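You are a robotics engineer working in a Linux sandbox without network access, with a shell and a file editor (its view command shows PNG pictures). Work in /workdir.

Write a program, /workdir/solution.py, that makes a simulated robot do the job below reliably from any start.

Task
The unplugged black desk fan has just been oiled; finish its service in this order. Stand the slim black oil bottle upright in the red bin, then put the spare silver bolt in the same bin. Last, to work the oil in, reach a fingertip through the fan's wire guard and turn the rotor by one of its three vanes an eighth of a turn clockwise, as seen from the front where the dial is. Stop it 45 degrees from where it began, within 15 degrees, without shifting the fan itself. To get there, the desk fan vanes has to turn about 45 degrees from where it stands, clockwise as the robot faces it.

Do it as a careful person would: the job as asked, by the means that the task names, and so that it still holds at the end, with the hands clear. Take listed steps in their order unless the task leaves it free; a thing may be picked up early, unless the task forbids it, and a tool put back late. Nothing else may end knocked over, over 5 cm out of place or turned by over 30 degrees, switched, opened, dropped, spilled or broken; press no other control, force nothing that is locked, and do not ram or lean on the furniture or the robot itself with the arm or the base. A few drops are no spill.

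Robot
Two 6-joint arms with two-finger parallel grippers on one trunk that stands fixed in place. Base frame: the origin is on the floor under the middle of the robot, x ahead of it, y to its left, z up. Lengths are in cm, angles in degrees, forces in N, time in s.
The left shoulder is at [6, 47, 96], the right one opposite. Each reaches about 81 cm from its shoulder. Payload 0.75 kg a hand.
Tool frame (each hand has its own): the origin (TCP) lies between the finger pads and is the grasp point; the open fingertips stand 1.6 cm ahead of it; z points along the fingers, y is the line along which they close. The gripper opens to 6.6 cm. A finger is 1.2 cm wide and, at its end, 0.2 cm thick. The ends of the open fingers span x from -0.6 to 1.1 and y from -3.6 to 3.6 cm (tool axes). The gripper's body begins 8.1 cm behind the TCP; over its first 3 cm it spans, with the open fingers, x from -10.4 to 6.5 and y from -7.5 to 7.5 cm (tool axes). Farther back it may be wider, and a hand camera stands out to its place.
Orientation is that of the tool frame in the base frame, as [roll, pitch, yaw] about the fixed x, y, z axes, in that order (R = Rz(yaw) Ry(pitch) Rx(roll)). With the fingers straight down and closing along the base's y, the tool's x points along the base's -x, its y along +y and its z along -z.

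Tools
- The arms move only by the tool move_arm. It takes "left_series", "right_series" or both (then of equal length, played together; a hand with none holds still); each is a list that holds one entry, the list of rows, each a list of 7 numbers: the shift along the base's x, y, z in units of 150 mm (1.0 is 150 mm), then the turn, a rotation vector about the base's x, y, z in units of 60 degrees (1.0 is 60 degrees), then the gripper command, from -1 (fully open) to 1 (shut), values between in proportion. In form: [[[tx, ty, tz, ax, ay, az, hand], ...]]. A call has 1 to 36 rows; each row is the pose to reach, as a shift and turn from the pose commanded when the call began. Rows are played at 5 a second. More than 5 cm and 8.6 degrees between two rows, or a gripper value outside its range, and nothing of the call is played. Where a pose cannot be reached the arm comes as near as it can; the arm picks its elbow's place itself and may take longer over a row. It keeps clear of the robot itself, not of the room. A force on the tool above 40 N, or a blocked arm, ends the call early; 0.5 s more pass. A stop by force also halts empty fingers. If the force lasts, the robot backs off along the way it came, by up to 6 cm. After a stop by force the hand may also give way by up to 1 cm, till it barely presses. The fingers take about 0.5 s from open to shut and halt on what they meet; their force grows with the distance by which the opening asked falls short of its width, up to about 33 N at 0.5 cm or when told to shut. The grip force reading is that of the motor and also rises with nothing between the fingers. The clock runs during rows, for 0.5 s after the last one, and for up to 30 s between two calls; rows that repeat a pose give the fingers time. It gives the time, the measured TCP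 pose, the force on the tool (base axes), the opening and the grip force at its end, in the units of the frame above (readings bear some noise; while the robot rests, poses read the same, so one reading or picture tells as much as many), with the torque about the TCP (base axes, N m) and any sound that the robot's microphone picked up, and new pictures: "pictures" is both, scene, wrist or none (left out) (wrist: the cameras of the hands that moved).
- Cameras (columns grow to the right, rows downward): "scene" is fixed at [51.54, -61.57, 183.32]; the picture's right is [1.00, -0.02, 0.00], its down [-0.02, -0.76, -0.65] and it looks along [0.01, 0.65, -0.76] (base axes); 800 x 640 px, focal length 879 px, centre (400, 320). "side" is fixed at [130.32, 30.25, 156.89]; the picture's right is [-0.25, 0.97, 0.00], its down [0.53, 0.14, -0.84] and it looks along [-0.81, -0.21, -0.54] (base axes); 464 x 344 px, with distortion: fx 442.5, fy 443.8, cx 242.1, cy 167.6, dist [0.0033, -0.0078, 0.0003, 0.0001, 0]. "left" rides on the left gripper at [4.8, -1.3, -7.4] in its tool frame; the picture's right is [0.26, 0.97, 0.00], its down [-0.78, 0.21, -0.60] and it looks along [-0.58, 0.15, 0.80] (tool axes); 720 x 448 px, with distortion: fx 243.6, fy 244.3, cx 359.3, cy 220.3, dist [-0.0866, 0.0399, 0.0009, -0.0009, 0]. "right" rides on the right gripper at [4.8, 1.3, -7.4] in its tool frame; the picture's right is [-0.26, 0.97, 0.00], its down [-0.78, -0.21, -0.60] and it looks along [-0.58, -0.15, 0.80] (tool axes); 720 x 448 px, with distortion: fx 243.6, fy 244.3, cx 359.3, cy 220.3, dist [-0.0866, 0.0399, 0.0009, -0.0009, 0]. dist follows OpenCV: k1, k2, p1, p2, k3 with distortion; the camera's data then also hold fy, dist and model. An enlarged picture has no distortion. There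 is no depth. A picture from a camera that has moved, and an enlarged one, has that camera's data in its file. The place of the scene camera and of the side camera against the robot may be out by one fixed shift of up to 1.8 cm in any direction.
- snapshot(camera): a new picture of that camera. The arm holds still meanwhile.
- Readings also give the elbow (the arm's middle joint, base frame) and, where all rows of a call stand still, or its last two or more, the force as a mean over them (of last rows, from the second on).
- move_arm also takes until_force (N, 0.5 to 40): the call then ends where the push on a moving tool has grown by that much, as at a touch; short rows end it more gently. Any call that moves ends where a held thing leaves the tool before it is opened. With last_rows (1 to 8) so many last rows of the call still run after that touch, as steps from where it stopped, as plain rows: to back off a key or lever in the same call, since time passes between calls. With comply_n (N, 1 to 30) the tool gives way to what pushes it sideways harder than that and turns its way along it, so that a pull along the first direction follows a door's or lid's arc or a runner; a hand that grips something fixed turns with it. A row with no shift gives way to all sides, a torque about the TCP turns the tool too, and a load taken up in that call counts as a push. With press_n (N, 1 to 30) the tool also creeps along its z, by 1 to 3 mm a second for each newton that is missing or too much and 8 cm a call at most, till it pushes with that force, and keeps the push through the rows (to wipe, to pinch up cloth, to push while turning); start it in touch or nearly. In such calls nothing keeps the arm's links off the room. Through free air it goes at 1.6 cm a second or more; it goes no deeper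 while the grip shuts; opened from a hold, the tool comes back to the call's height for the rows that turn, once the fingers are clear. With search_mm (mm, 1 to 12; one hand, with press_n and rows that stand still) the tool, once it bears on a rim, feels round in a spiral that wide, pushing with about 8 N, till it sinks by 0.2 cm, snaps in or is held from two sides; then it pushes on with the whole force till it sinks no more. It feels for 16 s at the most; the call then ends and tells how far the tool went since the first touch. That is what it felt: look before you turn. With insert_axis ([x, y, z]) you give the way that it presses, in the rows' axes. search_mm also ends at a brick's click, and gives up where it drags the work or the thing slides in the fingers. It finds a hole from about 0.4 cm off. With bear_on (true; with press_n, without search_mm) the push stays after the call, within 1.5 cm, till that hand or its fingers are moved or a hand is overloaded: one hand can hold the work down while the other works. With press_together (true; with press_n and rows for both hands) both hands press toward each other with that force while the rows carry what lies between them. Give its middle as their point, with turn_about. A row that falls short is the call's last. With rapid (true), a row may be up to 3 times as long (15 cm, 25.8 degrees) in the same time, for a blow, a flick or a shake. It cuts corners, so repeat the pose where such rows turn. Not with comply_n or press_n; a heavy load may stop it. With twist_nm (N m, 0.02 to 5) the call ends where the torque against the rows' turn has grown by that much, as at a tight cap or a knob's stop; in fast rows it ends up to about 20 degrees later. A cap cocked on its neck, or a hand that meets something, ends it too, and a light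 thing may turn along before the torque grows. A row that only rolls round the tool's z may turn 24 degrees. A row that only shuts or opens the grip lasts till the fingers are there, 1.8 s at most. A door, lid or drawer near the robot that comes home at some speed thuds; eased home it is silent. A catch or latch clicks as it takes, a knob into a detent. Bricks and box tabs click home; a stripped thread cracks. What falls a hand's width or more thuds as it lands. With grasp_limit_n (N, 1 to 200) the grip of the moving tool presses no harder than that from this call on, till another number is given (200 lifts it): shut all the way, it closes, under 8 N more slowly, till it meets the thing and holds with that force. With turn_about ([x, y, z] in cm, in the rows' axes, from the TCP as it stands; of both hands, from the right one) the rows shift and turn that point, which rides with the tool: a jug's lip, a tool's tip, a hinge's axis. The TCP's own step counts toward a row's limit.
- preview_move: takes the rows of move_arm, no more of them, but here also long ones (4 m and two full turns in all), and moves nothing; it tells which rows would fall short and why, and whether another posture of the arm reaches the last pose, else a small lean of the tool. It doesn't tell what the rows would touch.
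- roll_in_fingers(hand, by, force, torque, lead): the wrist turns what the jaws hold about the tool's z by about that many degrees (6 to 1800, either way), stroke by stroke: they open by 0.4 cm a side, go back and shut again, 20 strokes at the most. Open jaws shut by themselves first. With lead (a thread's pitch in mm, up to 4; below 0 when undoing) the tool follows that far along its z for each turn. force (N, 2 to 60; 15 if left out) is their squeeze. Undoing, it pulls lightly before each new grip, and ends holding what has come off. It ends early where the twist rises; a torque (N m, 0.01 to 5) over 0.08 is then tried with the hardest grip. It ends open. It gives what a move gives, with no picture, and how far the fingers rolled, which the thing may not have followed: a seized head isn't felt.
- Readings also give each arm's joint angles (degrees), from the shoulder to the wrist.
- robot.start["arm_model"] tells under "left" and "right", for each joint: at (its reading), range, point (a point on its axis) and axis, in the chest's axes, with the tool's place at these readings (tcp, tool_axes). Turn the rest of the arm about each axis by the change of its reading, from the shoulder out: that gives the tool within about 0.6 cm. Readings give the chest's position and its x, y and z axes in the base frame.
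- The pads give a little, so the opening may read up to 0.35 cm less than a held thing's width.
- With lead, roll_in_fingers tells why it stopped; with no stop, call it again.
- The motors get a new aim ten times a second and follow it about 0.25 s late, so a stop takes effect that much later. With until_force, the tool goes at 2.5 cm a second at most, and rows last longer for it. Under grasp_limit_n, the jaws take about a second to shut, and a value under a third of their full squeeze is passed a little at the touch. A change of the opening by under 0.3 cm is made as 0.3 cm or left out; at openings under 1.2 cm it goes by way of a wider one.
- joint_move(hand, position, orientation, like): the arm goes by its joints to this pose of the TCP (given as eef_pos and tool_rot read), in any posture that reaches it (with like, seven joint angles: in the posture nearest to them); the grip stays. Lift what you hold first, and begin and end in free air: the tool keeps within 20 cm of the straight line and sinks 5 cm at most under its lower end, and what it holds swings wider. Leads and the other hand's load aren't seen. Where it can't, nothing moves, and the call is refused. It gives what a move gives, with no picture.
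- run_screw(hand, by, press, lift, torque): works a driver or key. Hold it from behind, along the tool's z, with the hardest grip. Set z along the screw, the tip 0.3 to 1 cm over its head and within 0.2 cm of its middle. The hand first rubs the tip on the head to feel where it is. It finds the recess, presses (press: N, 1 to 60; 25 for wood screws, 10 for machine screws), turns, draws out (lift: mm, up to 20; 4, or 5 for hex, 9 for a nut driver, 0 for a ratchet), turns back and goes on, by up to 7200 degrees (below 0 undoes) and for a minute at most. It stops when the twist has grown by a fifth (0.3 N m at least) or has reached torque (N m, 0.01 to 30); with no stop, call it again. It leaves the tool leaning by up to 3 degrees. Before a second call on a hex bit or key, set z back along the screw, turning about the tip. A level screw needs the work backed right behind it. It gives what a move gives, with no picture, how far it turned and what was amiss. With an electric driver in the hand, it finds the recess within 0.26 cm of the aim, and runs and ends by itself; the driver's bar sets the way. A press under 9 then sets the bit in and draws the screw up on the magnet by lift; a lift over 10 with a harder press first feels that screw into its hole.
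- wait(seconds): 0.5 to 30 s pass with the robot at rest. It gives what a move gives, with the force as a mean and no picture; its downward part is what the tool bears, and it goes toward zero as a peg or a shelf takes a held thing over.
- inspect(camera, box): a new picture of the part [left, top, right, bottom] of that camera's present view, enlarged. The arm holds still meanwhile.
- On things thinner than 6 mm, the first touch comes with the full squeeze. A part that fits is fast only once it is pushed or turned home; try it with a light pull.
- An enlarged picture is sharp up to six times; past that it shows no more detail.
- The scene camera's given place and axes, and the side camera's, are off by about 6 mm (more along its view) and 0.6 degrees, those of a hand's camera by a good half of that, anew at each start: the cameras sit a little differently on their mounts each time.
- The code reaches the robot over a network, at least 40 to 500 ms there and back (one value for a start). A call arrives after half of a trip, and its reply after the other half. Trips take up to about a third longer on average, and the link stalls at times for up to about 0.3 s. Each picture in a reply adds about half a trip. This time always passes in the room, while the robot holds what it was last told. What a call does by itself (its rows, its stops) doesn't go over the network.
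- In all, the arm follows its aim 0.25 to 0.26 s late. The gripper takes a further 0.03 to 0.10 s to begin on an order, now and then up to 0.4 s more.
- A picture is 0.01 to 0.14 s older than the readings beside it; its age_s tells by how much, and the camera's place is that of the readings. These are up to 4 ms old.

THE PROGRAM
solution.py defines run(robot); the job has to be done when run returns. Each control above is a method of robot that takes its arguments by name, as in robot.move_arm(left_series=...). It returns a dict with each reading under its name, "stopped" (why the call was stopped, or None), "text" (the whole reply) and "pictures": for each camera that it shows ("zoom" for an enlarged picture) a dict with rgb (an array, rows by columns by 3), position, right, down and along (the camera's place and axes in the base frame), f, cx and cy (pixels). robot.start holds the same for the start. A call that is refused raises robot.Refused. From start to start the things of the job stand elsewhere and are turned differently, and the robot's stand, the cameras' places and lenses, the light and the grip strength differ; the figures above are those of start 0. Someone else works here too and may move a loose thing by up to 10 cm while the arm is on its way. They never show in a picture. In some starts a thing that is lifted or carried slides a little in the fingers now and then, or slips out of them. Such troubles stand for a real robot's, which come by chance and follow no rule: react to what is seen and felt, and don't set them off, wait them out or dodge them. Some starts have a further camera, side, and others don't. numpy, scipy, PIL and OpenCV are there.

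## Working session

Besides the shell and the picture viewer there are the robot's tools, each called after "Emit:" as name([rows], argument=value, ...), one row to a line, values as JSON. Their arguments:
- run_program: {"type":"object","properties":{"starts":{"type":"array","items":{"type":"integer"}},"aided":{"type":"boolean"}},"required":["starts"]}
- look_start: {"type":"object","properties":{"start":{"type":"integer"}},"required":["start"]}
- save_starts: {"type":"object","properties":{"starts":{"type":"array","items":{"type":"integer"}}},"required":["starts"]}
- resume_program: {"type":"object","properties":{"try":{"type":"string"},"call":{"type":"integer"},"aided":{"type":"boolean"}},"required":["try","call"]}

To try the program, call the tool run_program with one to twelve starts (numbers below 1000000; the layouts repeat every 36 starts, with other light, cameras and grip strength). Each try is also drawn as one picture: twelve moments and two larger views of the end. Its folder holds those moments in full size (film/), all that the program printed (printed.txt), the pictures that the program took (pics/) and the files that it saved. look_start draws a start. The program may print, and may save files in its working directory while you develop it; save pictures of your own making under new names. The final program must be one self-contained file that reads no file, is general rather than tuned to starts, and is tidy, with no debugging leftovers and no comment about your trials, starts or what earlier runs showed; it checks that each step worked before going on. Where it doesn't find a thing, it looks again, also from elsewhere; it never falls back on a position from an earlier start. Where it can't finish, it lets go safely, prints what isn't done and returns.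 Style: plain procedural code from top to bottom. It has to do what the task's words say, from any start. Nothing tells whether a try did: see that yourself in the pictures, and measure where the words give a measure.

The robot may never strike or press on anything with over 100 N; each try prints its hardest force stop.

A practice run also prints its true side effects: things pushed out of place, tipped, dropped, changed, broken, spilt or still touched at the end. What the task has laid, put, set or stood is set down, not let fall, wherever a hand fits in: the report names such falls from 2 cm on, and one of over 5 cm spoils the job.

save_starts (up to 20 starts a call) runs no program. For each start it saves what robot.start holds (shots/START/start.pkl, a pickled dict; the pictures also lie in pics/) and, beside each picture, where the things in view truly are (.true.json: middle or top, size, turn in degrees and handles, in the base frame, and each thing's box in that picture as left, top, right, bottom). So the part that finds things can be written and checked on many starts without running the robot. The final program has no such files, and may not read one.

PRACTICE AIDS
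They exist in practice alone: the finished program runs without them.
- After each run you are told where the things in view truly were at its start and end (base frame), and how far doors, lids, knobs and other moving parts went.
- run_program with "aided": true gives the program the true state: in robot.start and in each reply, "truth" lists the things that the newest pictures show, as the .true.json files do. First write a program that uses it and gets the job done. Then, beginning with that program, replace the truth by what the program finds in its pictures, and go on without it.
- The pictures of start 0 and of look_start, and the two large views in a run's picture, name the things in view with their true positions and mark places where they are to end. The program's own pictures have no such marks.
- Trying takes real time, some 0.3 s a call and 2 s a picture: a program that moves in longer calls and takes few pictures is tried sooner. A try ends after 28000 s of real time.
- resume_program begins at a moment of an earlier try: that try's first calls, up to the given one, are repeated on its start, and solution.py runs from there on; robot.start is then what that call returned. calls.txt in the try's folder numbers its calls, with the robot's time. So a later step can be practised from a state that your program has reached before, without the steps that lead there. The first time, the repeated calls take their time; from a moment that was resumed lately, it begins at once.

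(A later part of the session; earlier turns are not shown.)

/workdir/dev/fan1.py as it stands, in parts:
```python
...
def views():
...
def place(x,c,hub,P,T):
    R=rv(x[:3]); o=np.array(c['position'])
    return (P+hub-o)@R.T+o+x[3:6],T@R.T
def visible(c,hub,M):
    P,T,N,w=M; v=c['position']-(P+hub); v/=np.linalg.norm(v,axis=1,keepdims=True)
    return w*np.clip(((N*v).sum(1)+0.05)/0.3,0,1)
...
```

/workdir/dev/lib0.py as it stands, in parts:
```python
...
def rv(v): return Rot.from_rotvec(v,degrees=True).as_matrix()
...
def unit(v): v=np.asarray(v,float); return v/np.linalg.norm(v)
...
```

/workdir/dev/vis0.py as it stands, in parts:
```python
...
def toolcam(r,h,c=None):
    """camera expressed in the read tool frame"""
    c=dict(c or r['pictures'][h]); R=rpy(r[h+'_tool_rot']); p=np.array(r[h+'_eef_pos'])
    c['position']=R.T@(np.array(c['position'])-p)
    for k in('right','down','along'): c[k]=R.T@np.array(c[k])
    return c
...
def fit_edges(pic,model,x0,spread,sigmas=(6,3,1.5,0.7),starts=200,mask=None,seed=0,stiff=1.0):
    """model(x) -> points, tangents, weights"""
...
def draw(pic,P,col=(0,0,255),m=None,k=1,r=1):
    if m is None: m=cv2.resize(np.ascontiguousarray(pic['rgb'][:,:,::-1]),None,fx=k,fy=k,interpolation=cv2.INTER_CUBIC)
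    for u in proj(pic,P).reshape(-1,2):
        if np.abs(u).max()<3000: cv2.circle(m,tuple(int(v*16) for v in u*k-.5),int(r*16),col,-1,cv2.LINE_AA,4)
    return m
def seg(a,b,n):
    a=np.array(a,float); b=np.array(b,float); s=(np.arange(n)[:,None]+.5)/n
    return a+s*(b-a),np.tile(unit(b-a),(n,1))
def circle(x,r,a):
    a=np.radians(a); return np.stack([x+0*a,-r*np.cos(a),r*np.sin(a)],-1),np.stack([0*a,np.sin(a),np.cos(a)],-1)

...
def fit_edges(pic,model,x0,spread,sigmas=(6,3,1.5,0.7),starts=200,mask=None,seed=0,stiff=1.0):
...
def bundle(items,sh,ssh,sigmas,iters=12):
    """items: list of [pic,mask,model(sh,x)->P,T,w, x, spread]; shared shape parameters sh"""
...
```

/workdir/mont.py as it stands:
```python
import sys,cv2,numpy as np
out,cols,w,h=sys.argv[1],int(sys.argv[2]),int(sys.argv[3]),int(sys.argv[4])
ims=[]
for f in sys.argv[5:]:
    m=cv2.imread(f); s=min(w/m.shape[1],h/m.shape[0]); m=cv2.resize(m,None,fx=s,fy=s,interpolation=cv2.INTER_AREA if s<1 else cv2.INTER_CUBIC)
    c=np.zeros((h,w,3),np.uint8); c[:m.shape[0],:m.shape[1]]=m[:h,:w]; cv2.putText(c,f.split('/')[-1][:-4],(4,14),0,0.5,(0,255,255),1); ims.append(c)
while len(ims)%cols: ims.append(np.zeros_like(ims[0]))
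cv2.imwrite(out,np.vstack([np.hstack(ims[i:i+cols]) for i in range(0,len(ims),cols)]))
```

View /workdir/v/m.png

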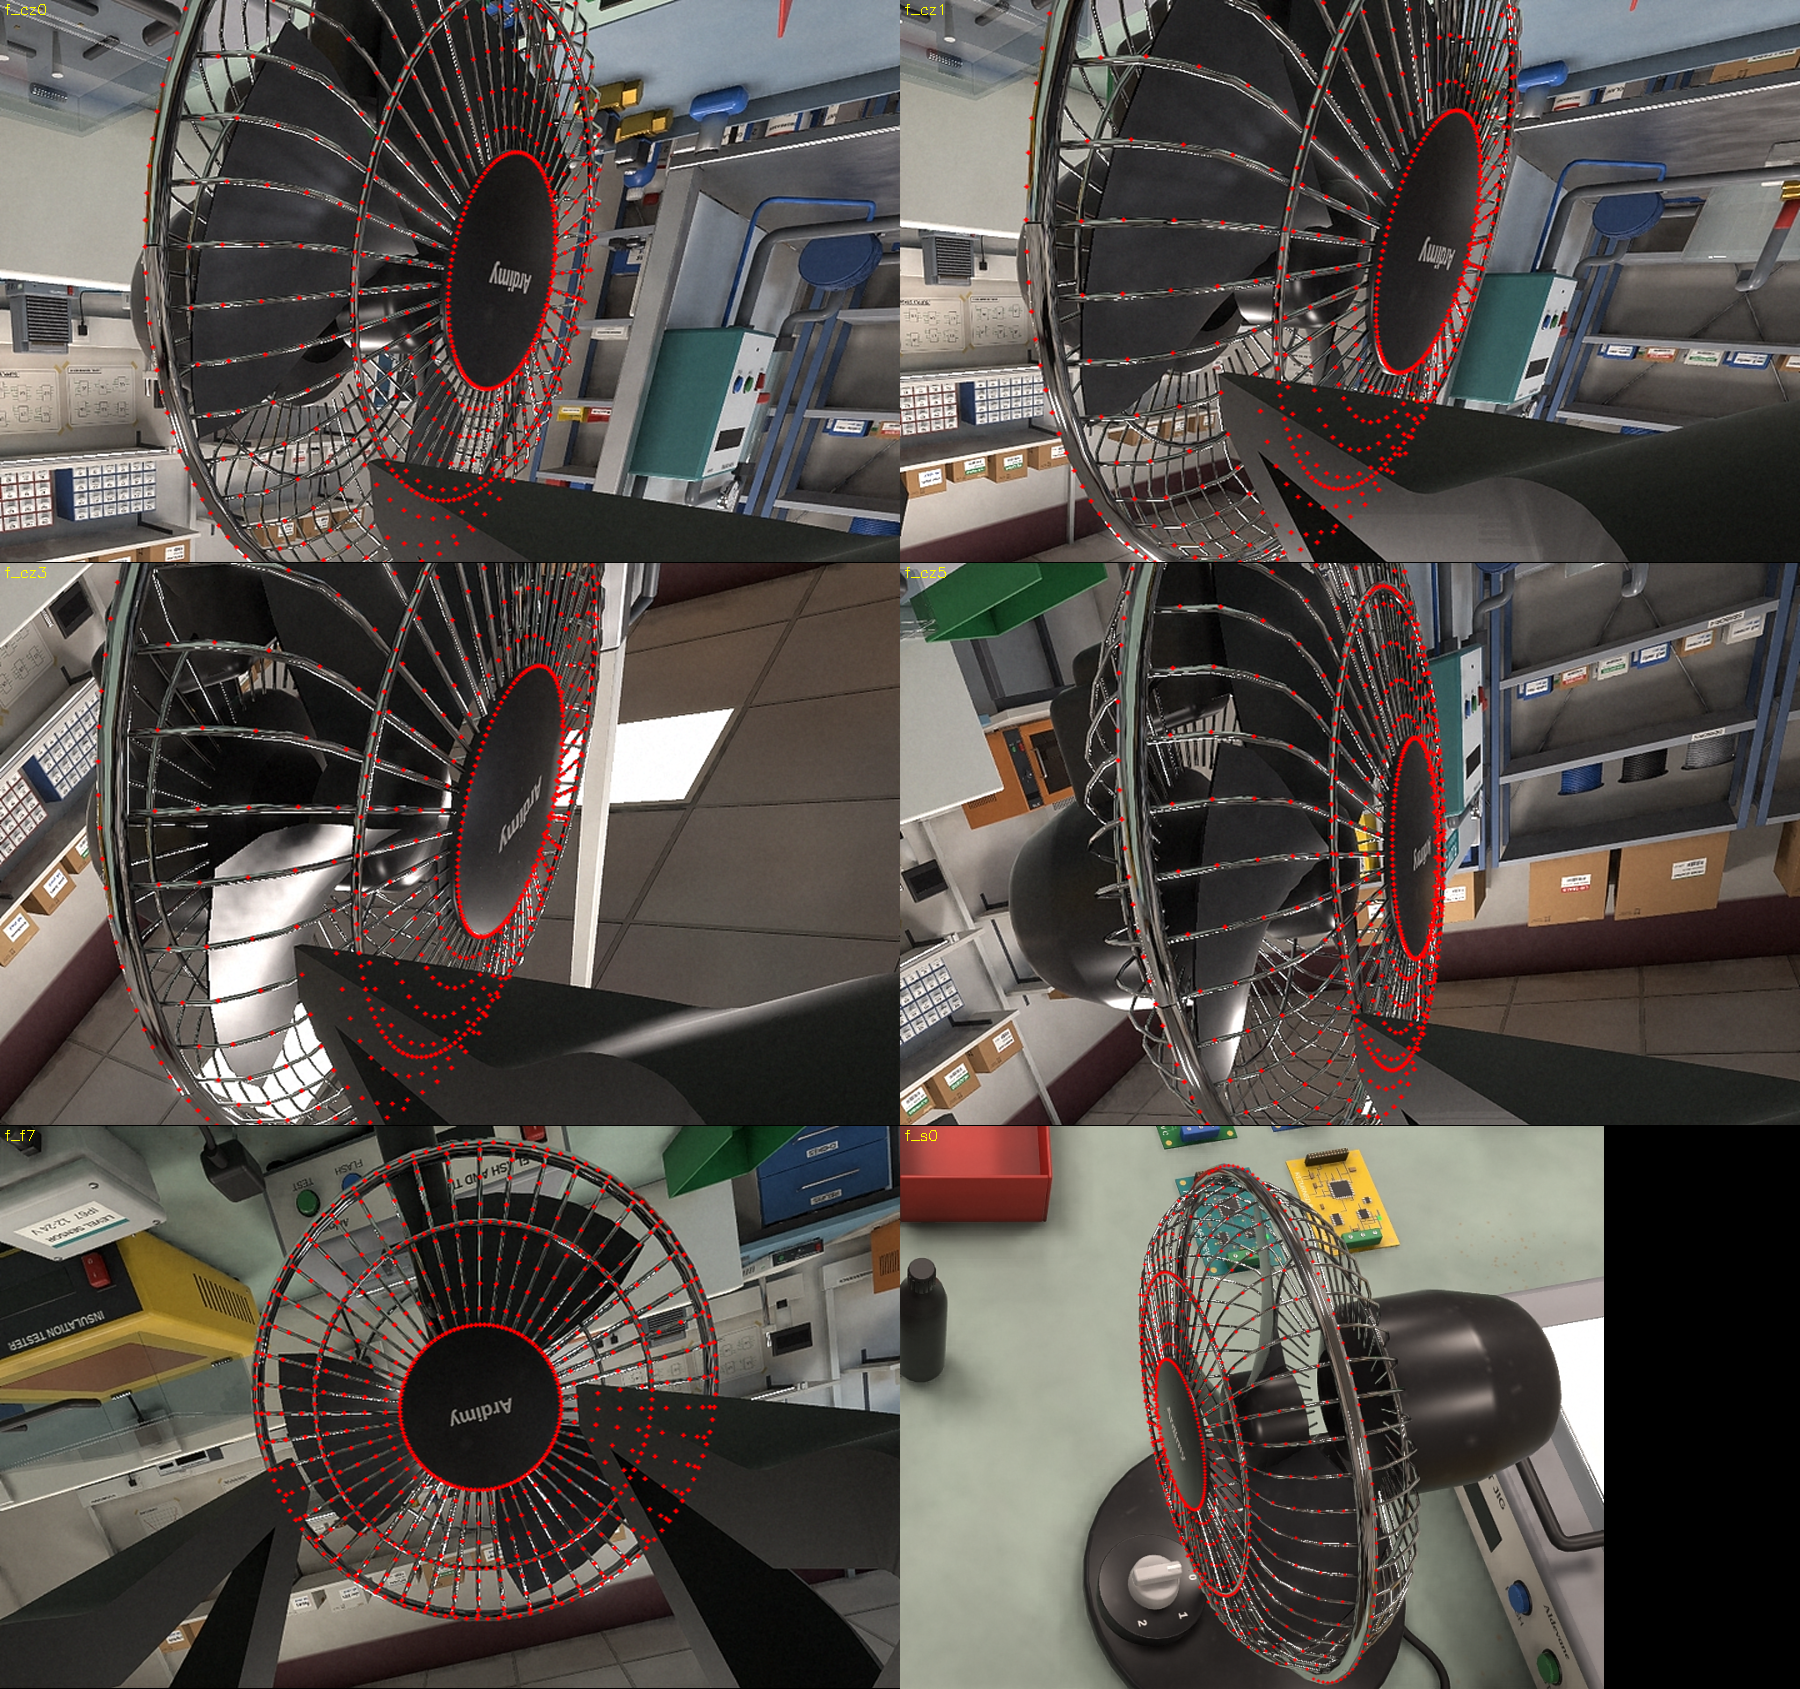

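```bash
cd /workdir/dev && cat > fan3.py <<'EOF'
from fan1 import *
np.set_printoptions(linewidth=200,suppress=True)
# rim centre is x=0.  badge x,r ; ring x,r ; rim r ; wire x at r=4.2,8.6,10,11,12 ; wire r at x=-1.5,-0.5 ; radii rim, ring, wire
SH=np.array([-4.55,4.0,-3.95,8.5,13.3,-4.35,-3.85,-3.65,-3.25,-2.4,12.6,12.9,0.42,0.13,0.09])
def fanmodel(sh):
    a=np.arange(0,360,2.5); parts=[]; alt=(-1)**np.arange(len(a))
    for k,(x,r,rho) in enumerate(((sh[0],sh[1],0),(sh[2],sh[3],sh[13]),(0,sh[4],sh[12]))):
        P,T=circle(x,r,a); N=P*[0,1,1]/r*(0,0.15,1)[k]+[(-1,-1,-0.6)[k],0,0]
        parts.append((P,T,N,np.full(len(a),(1.0,2.0,2.0)[k]),alt*rho))
    prof=np.array([[sh[5],4.2],[sh[6],8.6],[sh[7],10],[sh[8],11],[sh[9],12],[-1.5,sh[10]],[-0.5,sh[11]]])
    a=np.arange(0,360,7.5); j=0
    for i,n in enumerate((4,2,2,2,2,2)):
        d=unit(prof[i+1]-prof[i])
        for s in (np.arange(n)+.5)/n:
            x,r=prof[i]+s*(prof[i+1]-prof[i]); P,_=circle(x,r,a); er=P*[0,1,1]/r; j+=1
            parts.append((P,er*d[1]+[d[0],0,0],er*d[0]-[d[1],0,0],np.full(len(a),0.7),np.full(len(a),sh[14]*(-1)**j)))
    P,T,N,w,rho=[np.concatenate(v) for v in zip(*parts)]
    return P,T,N/np.linalg.norm(N,axis=1,keepdims=True),w,rho
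def outline(c,P,T,rho):
    s=np.cross(T,P-c['position']); return P+s*(rho/np.linalg.norm(s,axis=1))[:,None],T
def mk(c,hub,k,w):
    def mod(sh,x):
        M=fanmodel(sh); return (*outline(c,*place(x,c,hub,M[0][k],M[1][k]),M[4][k]),w[k])
    return mod
if __name__=='__main__':
    V=[v for v in views() if v[0]!='s1']; sh=SH; X=pickle.load(open('fanX.pkl','rb'))[1]
    items=[]; M=fanmodel(sh)
    for (n,c,hub,mask,hand),x in zip(V,X):
        w=visible(c,hub,M[:4]); k=w>0; sp=np.array([3,3,3,1,1,1] if hand else [.6,.6,.6,.7,.7,.7])
        items.append([c,mask,mk(c,hub,k,w),x+[0,0,0,.25,0,0],sp])
    sh=bundle(items,sh,np.r_[np.full(12,.3),.1,.05,.05],(4,3,2,1.3),10)
    for v,it in zip(V,items):
        print(v[0],it[3].round(2))
        cv2.imwrite(f'../v/f_{v[0]}.png',draw(it[0],it[2](sh,it[3])[0],r=1.0))
    E=[]
    for i in range(20):
        c=pickle.load(open(f'/workdir/shots/{i}/start.pkl','rb'))['pictures']['scene']
        hub=np.array([t for t in json.load(open(f'/workdir/shots/{i}/pics/000_scene.true.json'))['things'] if 'vanes' in t['name']][0]['centre'])
        M=fanmodel(sh); w=visible(c,hub,M[:4]); k=w>0
        x,s=fit_edges(c,lambda x:(*outline(c,M[0][k]@rv(x[3:]).T+hub+x[:3],M[1][k]@rv(x[3:]).T,M[4][k]),w[k]),np.zeros(6),[1.5,1.5,1.5,.6,.6,.6],sigmas=(5,3,1.5,1),starts=100)
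        v=unit(hub-c['position']); print(i,x.round(2),round(s,2),'along',round(x[:3]@v,2),'dist',round(np.linalg.norm(hub-c['position'])),np.round(c['position'])); E.append([*x,x[:3]@v/np.linalg.norm(hub-c['position'])*100])
    print(np.mean(E,0).round(2),np.std(E,0).round(2))
    pickle.dump((sh,[it[3] for it in items]),open('fanX3.pkl','wb'))
EOF
time python3 fan3.py && cd .. && python3 mont.py v/m.png 2 900 563 v/f_cz1.png v/f_cz3.png v/f_f7.png v/f_s0.png
```

```text
4 [-4.47  4.   -3.87  8.52 13.37 -4.29 -3.74 -3.55 -3.19 -2.31 12.57 12.88  0.17  0.   -0.  ] [0.83 0.59 0.6  0.63 0.92 0.87 1.17 1.08 0.99 0.9  0.95 1.16]
3 [-4.51  4.   -3.9   8.53 13.35 -4.29 -3.79 -3.59 -3.21 -2.35 12.56 12.88  0.24  0.   -0.  ] [0.74 0.5  0.52 0.54 0.8  0.75 1.03 1.02 0.91 0.85 0.86 1.  ]
2 [-4.52  3.99 -3.88  8.55 13.35 -4.29 -3.8  -3.61 -3.24 -2.4  12.58 12.9   0.29  0.   -0.  ] [0.61 0.41 0.43 0.43 0.65 0.59 0.84 0.91 0.79 0.76 0.75 0.83]
1.3 [-4.47  3.99 -3.83  8.55 13.39 -4.26 -3.74 -3.56 -3.21 -2.37 12.56 12.9   0.31 -0.   -0.  ] [0.5  0.34 0.35 0.37 0.52 0.45 0.69 0.74 0.63 0.63 0.62 0.66]
cz0 [ 1.92 -1.22 -1.37  0.71 -0.29  0.75]
cz1 [ 2.47 -1.   -1.63  0.42 -0.45  0.46]
cz2 [ 2.18 -0.08 -2.53  0.43 -0.83  0.65]
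cz3 [ 1.86  0.23 -3.12  0.53 -1.08  0.56]
cz4 [ 1.37 -0.58 -3.72  0.67 -0.93  0.37]
cz5 [ 2.59 -1.11 -1.92  0.6  -0.6   0.6 ]
s0 [-0.6   0.69  0.27  1.26 -0.11  0.72]
f7 [-2.19 -0.93  3.02  0.3   0.25 -0.2 ]
f9 [-2.31 -2.32  2.97  0.6   0.19 -0.1 ]
f11 [-1.6  -0.98  1.37  0.69  0.16 -0.39]
f13 [-2.09  0.34  2.93  0.1  -0.59  0.21]
s3 [ 0.13  0.89  0.83  1.78  1.62 -0.57]
0 [-1.24  1.89 -0.73  0.22  0.83  0.1 ] 0.47 along 1.35 dist 87 [ 52. -62. 183.]
1 [ 0.08  1.99 -0.74 -0.04  1.3   0.76] 0.52 along 1.52 dist 84 [ 52. -56. 185.]
2 [ 1.67  1.77  1.29  0.04 -0.01 -0.91] 0.4 along -0.52 dist 111 [ 96. -78. 202.]
3 [ 0.17 -0.46 -0.42 -0.14 -0.39 -0.64] 0.46 along 0.08 dist 107 [ 93. -78. 201.]
4 [-1.04  1.31 -0.74 -0.15  0.82  1.12] 0.48 along 0.91 dist 88 [ 44. -54. 187.]
5 [-1.32 -2.49  0.38  0.28  0.12 -0.99] 0.41 along 1.56 dist 117 [ 39.  74. 167.]
6 [-0.59  1.93 -1.51  0.19  0.75  0.67] 0.41 along 2.09 dist 120 [ 36. -87. 205.]
7 [ 0.49  2.04 -1.19  0.04  0.38  0.55] 0.5 along 2.41 dist 114 [  45. -111.  175.]
8 [-0.5   1.55 -0.87  0.12  0.59  0.47] 0.45 along 1.55 dist 116 [ 43. -99. 192.]
9 [ 0.96 -1.07 -1.56  0.46  0.54 -0.01] 0.38 along 2.03 dist 111 [ 39.  60. 182.]
10 [-0.49 -0.54 -0.89  0.19  0.1  -0.83] 0.38 along 0.9 dist 145 [ 44.  87. 207.]
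11 [-0.52  2.83 -1.18 -0.61  0.91  0.95] 0.47 along 2.26 dist 87 [ 51. -57. 186.]
12 [ 0.16 -0.75  0.02 -0.07  0.71  0.6 ] 0.52 along -0.26 dist 87 [ 44. -54. 187.]
13 [-0.8  -0.09 -0.73 -0.05  0.35 -0.42] 0.48 along 0.23 dist 113 [ 37.  70. 171.]
14 [ 2.21 -0.55 -0.82 -0.08  0.06 -0.42] 0.4 along 1.44 dist 110 [ 44.  58. 185.]
15 [ 1.49 -2.01 -0.05 -0.2   0.29 -0.35] 0.48 along 1.72 dist 141 [ 36.  78. 212.]
16 [-0.07  1.03 -0.28  0.31  0.75  0.05] 0.55 along 0.89 dist 80 [ 51. -77. 165.]
17 [ 0.04 -1.56  0.82  0.    0.64 -0.45] 0.4 along 0.7 dist 111 [ 43.  64. 178.]
18 [-0.13 -2.59  0.22  0.16  0.21 -0.39] 0.37 along 1.94 dist 144 [ 31. 101. 188.]
19 [-1.15  0.1  -1.36 -0.49  1.02  0.82] 0.46 along 0.87 dist 83 [ 50. -65. 178.]
[-0.03  0.22 -0.52  0.01  0.5   0.03  1.11] [0.96 1.62 0.75 0.25 0.4  0.65 0.77]
real	0m29.439s
user	0m32.184s
sys	0m1.880s
```

View /workdir/v/m.png

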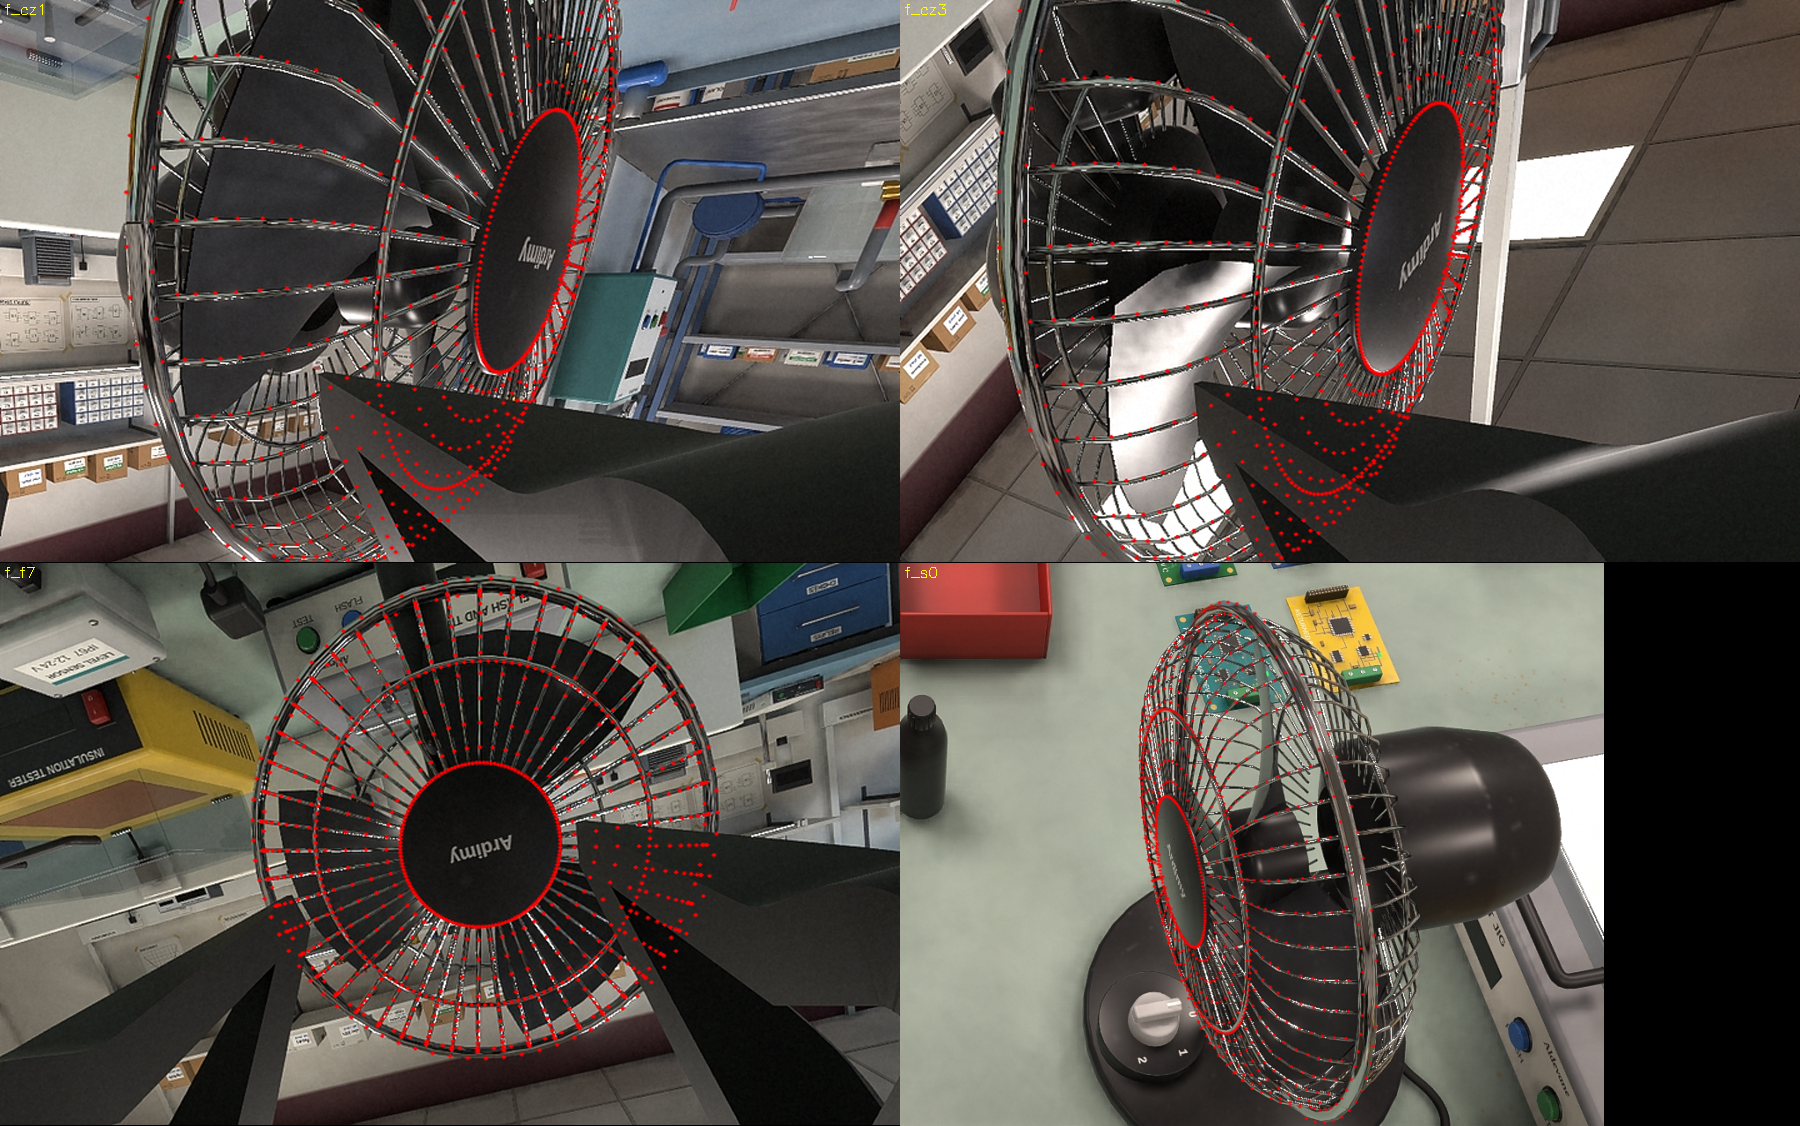

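```bash
cd /workdir/dev && cat > fing2.py <<'EOF'
from vis0 import *
np.set_printoptions(linewidth=200,suppress=True)
# A(3) B(3) A'y  A2'(x,y) at z=-2.5  B2(x,y) at z=-4.5  H(3) K(3) K2(y,z) at x=0  H2(x,y) at z=-3
SH=np.array([.5,.03,1.85,-.43,.03,1.82,.22,1.35,2.0,-2.35,.65,-.11,.21,.09,-2.05,.73,-5.33,.73,-5.33,.7,.55])
def fingers(sh,w):
    A,B,H,K=sh[0:3],sh[3:6],sh[11:14],sh[14:17]
    parts=[seg(A,B,12),seg([A[0],sh[6],A[2]],[sh[7],sh[8],-2.5],30),seg(B,[sh[9],sh[10],-4.5],30),seg(H,K,15),seg(K,[0,sh[17],sh[18]],10),seg(H,[sh[19],sh[20],-3],10)]
    P,T=[np.concatenate(v) for v in zip(*parts)]; P=P+[0,w/2,0]
    return np.r_[P,P*[1,-1,1]],np.r_[T,T*[1,-1,1]]
def mount(c,x,P,T):
    R=rv(x[:3]); return (P-c['position'])@R.T+c['position']+x[3:],T@R.T
def mk(c,w):
    def mod(sh,x):
        P,T=mount(c,x,*fingers(sh,w)); return P,T,np.ones(len(P))
    return mod
SP=np.array([.4,.4,.4,.35,.35,.35])
if __name__=='__main__':
    L=pickle.load(open('/workdir/runs/012_start12/log.pkl','rb'))
    x12=np.array([.07,0,-.32,0,-.43,0]); 
    # one start, several openings: shared mount goes into the shape vector
    items=[]
    for w in('6.6','4.4','2.2'):
        r=L['f'+w]
        for c in(r['pictures']['right'],L['fz'+w]['pictures']['zoom']):
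            c=toolcam(r,'right',c); m=mk(c,r['right_width'])
            items.append([c,None,lambda sh,x,m=m:m(sh[:21],sh[21:]+x),np.zeros(6),np.full(6,.01)])
    sh=bundle(items,np.r_[SH,x12],np.r_[np.full(21,.2),.5,.001,.5,.001,.3,.001],(8,5,3,2,1),10)
    for i,it in enumerate(items): cv2.imwrite(f'../v/g_{i}.png',draw(it[0],it[2](sh,it[3])[0],r=1.0,m=np.clip(it[0]['rgb'][:,:,::-1]*1.8,0,255).astype(np.uint8).copy()))
    sh=sh[:21]; E=[]
    for i in range(20):
        s=pickle.load(open(f'/workdir/shots/{i}/start.pkl','rb'))
        for h in('left','right'):
            c=toolcam(s,h); m=mk(c,6.58)
            x,sc=fit_edges(c,lambda x:m(sh,x),np.zeros(6),SP,sigmas=(8,4,2,1),starts=100)
            print(i,h,x.round(2),round(sc,2)); E.append(x)
    E=np.array(E); print(E[0::2].mean(0).round(2),E[1::2].mean(0).round(2),E.std(0).round(2))
    pickle.dump(sh,open('fing.pkl','wb'))
EOF
time python3 fing2.py && cd .. && python3 mont.py v/m.png 2 900 563 v/g_?.png
```

```text
8 [ 0.49 -0.    1.86 -0.62  0.02  1.87  0.22  1.44  2.05 -2.39  0.74 -0.09  0.17  0.03 -2.21  0.74 -5.33  0.78 -5.29  0.56  0.45  0.15 -0.   -0.1  -0.   -0.43  0.  ] [1.77 0.87 1.91 1.08 2.03 1.48]
5 [ 0.52 -0.    1.87 -0.48 -0.01  1.85  0.17  1.43  2.05 -2.72  0.65 -0.06  0.16  0.01 -1.94  0.68 -5.34  0.7  -5.33  0.59  0.43  0.39 -0.    0.05 -0.   -0.38  0.  ] [1.61 0.97 1.75 1.11 1.83 1.41]
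3 [ 0.53 -0.01  1.83 -0.44 -0.02  1.8   0.18  1.43  2.06 -2.75  0.64 -0.06  0.16  0.02 -1.97  0.7  -5.33  0.68 -5.35  0.53  0.49  0.29 -0.    0.11 -0.   -0.38  0.  ] [1.72 1.01 1.74 1.2  1.83 1.35]
2 [ 0.53 -0.01  1.82 -0.44 -0.02  1.79  0.18  1.42  2.07 -2.71  0.62 -0.07  0.16  0.05 -1.97  0.7  -5.33  0.71 -5.33  0.52  0.49  0.3  -0.    0.13 -0.   -0.38  0.  ] [1.83 1.07 1.8  1.28 1.86 1.36]
1 [ 0.53 -0.01  1.82 -0.44 -0.02  1.79  0.18  1.42  2.08 -2.69  0.62 -0.08  0.17  0.07 -1.98  0.7  -5.33  0.73 -5.31  0.52  0.49  0.3  -0.    0.14 -0.   -0.38  0.  ] [2.03 1.2  1.99 1.46 1.92 1.52]
0 left [ 0.23  0.27  0.14  0.38 -0.04 -0.72] 1.76
0 right [ 0.09  0.24 -0.02 -0.25 -0.06  0.1 ] 1.38
1 left [-0.29  0.25  0.05 -0.21 -0.16 -0.52] 1.67
1 right [-0.02  0.94 -0.37  0.15 -0.23  0.13] 1.42
2 left [-0.41  0.54  0.15  0.59 -0.23 -0.76] 1.6
2 right [-0.4   0.49  0.38  0.22 -0.   -0.16] 1.24
3 left [-0.17  0.2   0.04  0.48 -0.18 -0.69] 1.45
3 right [-0.07  0.28  0.47  0.22  0.15 -0.4 ] 1.36
4 left [-0.05  0.44  0.14  0.61  0.06 -0.52] 1.5
4 right [ 0.    0.17  0.1   0.31  0.   -0.63] 1.15
5 left [0.08 0.3  0.22 0.55 0.02 0.61] 1.58
5 right [ 0.06  0.11  0.21  0.26  0.05 -0.34] 1.25
6 left [ 0.43  0.07  0.08  0.37  0.02 -0.31] 1.63
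6 right [-0.36  0.43  0.15  0.94  0.04 -0.63] 1.38
7 left [ 0.05  0.48  0.15  0.77  0.25 -0.39] 1.67
7 right [-0.29  0.18 -0.24  0.17  0.08 -0.01] 1.49
8 left [-0.03  0.04 -0.04  0.05  0.39 -0.21] 1.6
8 right [ 0.05  0.35 -0.27  0.17 -0.03  0.27] 1.45
9 left [-0.34  0.3   0.39  0.35 -0.49 -0.45] 1.69
9 right [ 0.11 -0.16  0.17  0.51 -0.01 -0.74] 1.36
10 left [-0.13  0.51  0.23  0.34 -0.11 -0.71] 1.7
10 right [ 0.15  0.48  0.04  0.84  0.11 -0.96] 1.21
11 left [ 0.31  0.16  0.04  0.07 -0.11 -0.35] 1.72
11 right [ 0.32  0.28 -0.09  0.1   0.04 -0.3 ] 1.67
12 left [ 0.28  0.07  0.18  0.11  0.11 -0.13] 1.54
12 right [ 0.25 -0.01  0.18 -0.03 -0.36 -0.02] 1.51
13 left [ 0.23  0.32 -0.01 -0.1   0.08 -0.26] 1.56
13 right [-0.07  0.06  0.08  0.62  0.06 -0.81] 1.5
14 left [-0.02  0.02 -0.11  0.55 -0.13 -0.77] 1.55
14 right [ 0.01  0.12 -0.02 -0.07 -0.04 -0.45] 1.55
15 left [ 0.49  0.33  0.3   1.01 -0.02 -0.93] 1.47
15 right [-0.2   0.79  0.08  0.29  0.29 -0.02] 1.53
16 left [ 0.18  0.    0.45  0.21 -0.13 -0.05] 1.56
16 right [ 0.06  0.16  0.35 -0.22 -0.03  0.15] 1.51
17 left [-0.13  0.41  0.36  0.1  -0.23  0.07] 1.52
17 right [-0.16 -0.13 -0.05  0.34 -0.22  0.57] 1.4
18 left [ 0.34  0.38  0.07  0.28 -0.36 -0.97] 1.69
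18 right [ 0.17  0.22 -0.14  0.12 -0.11  0.45] 1.41
19 left [-0.14  0.21  0.42  0.46 -0.29 -0.39] 1.35
19 right [-0.33  0.31 -0.37  0.76  0.03 -0.8 ] 1.32
[ 0.04  0.27  0.16  0.35 -0.08 -0.42] [-0.03  0.27  0.03  0.27 -0.01 -0.23] [0.23 0.22 0.21 0.31 0.18 0.41]
real	0m14.375s
user	0m13.221s
sys	0m1.332s
```

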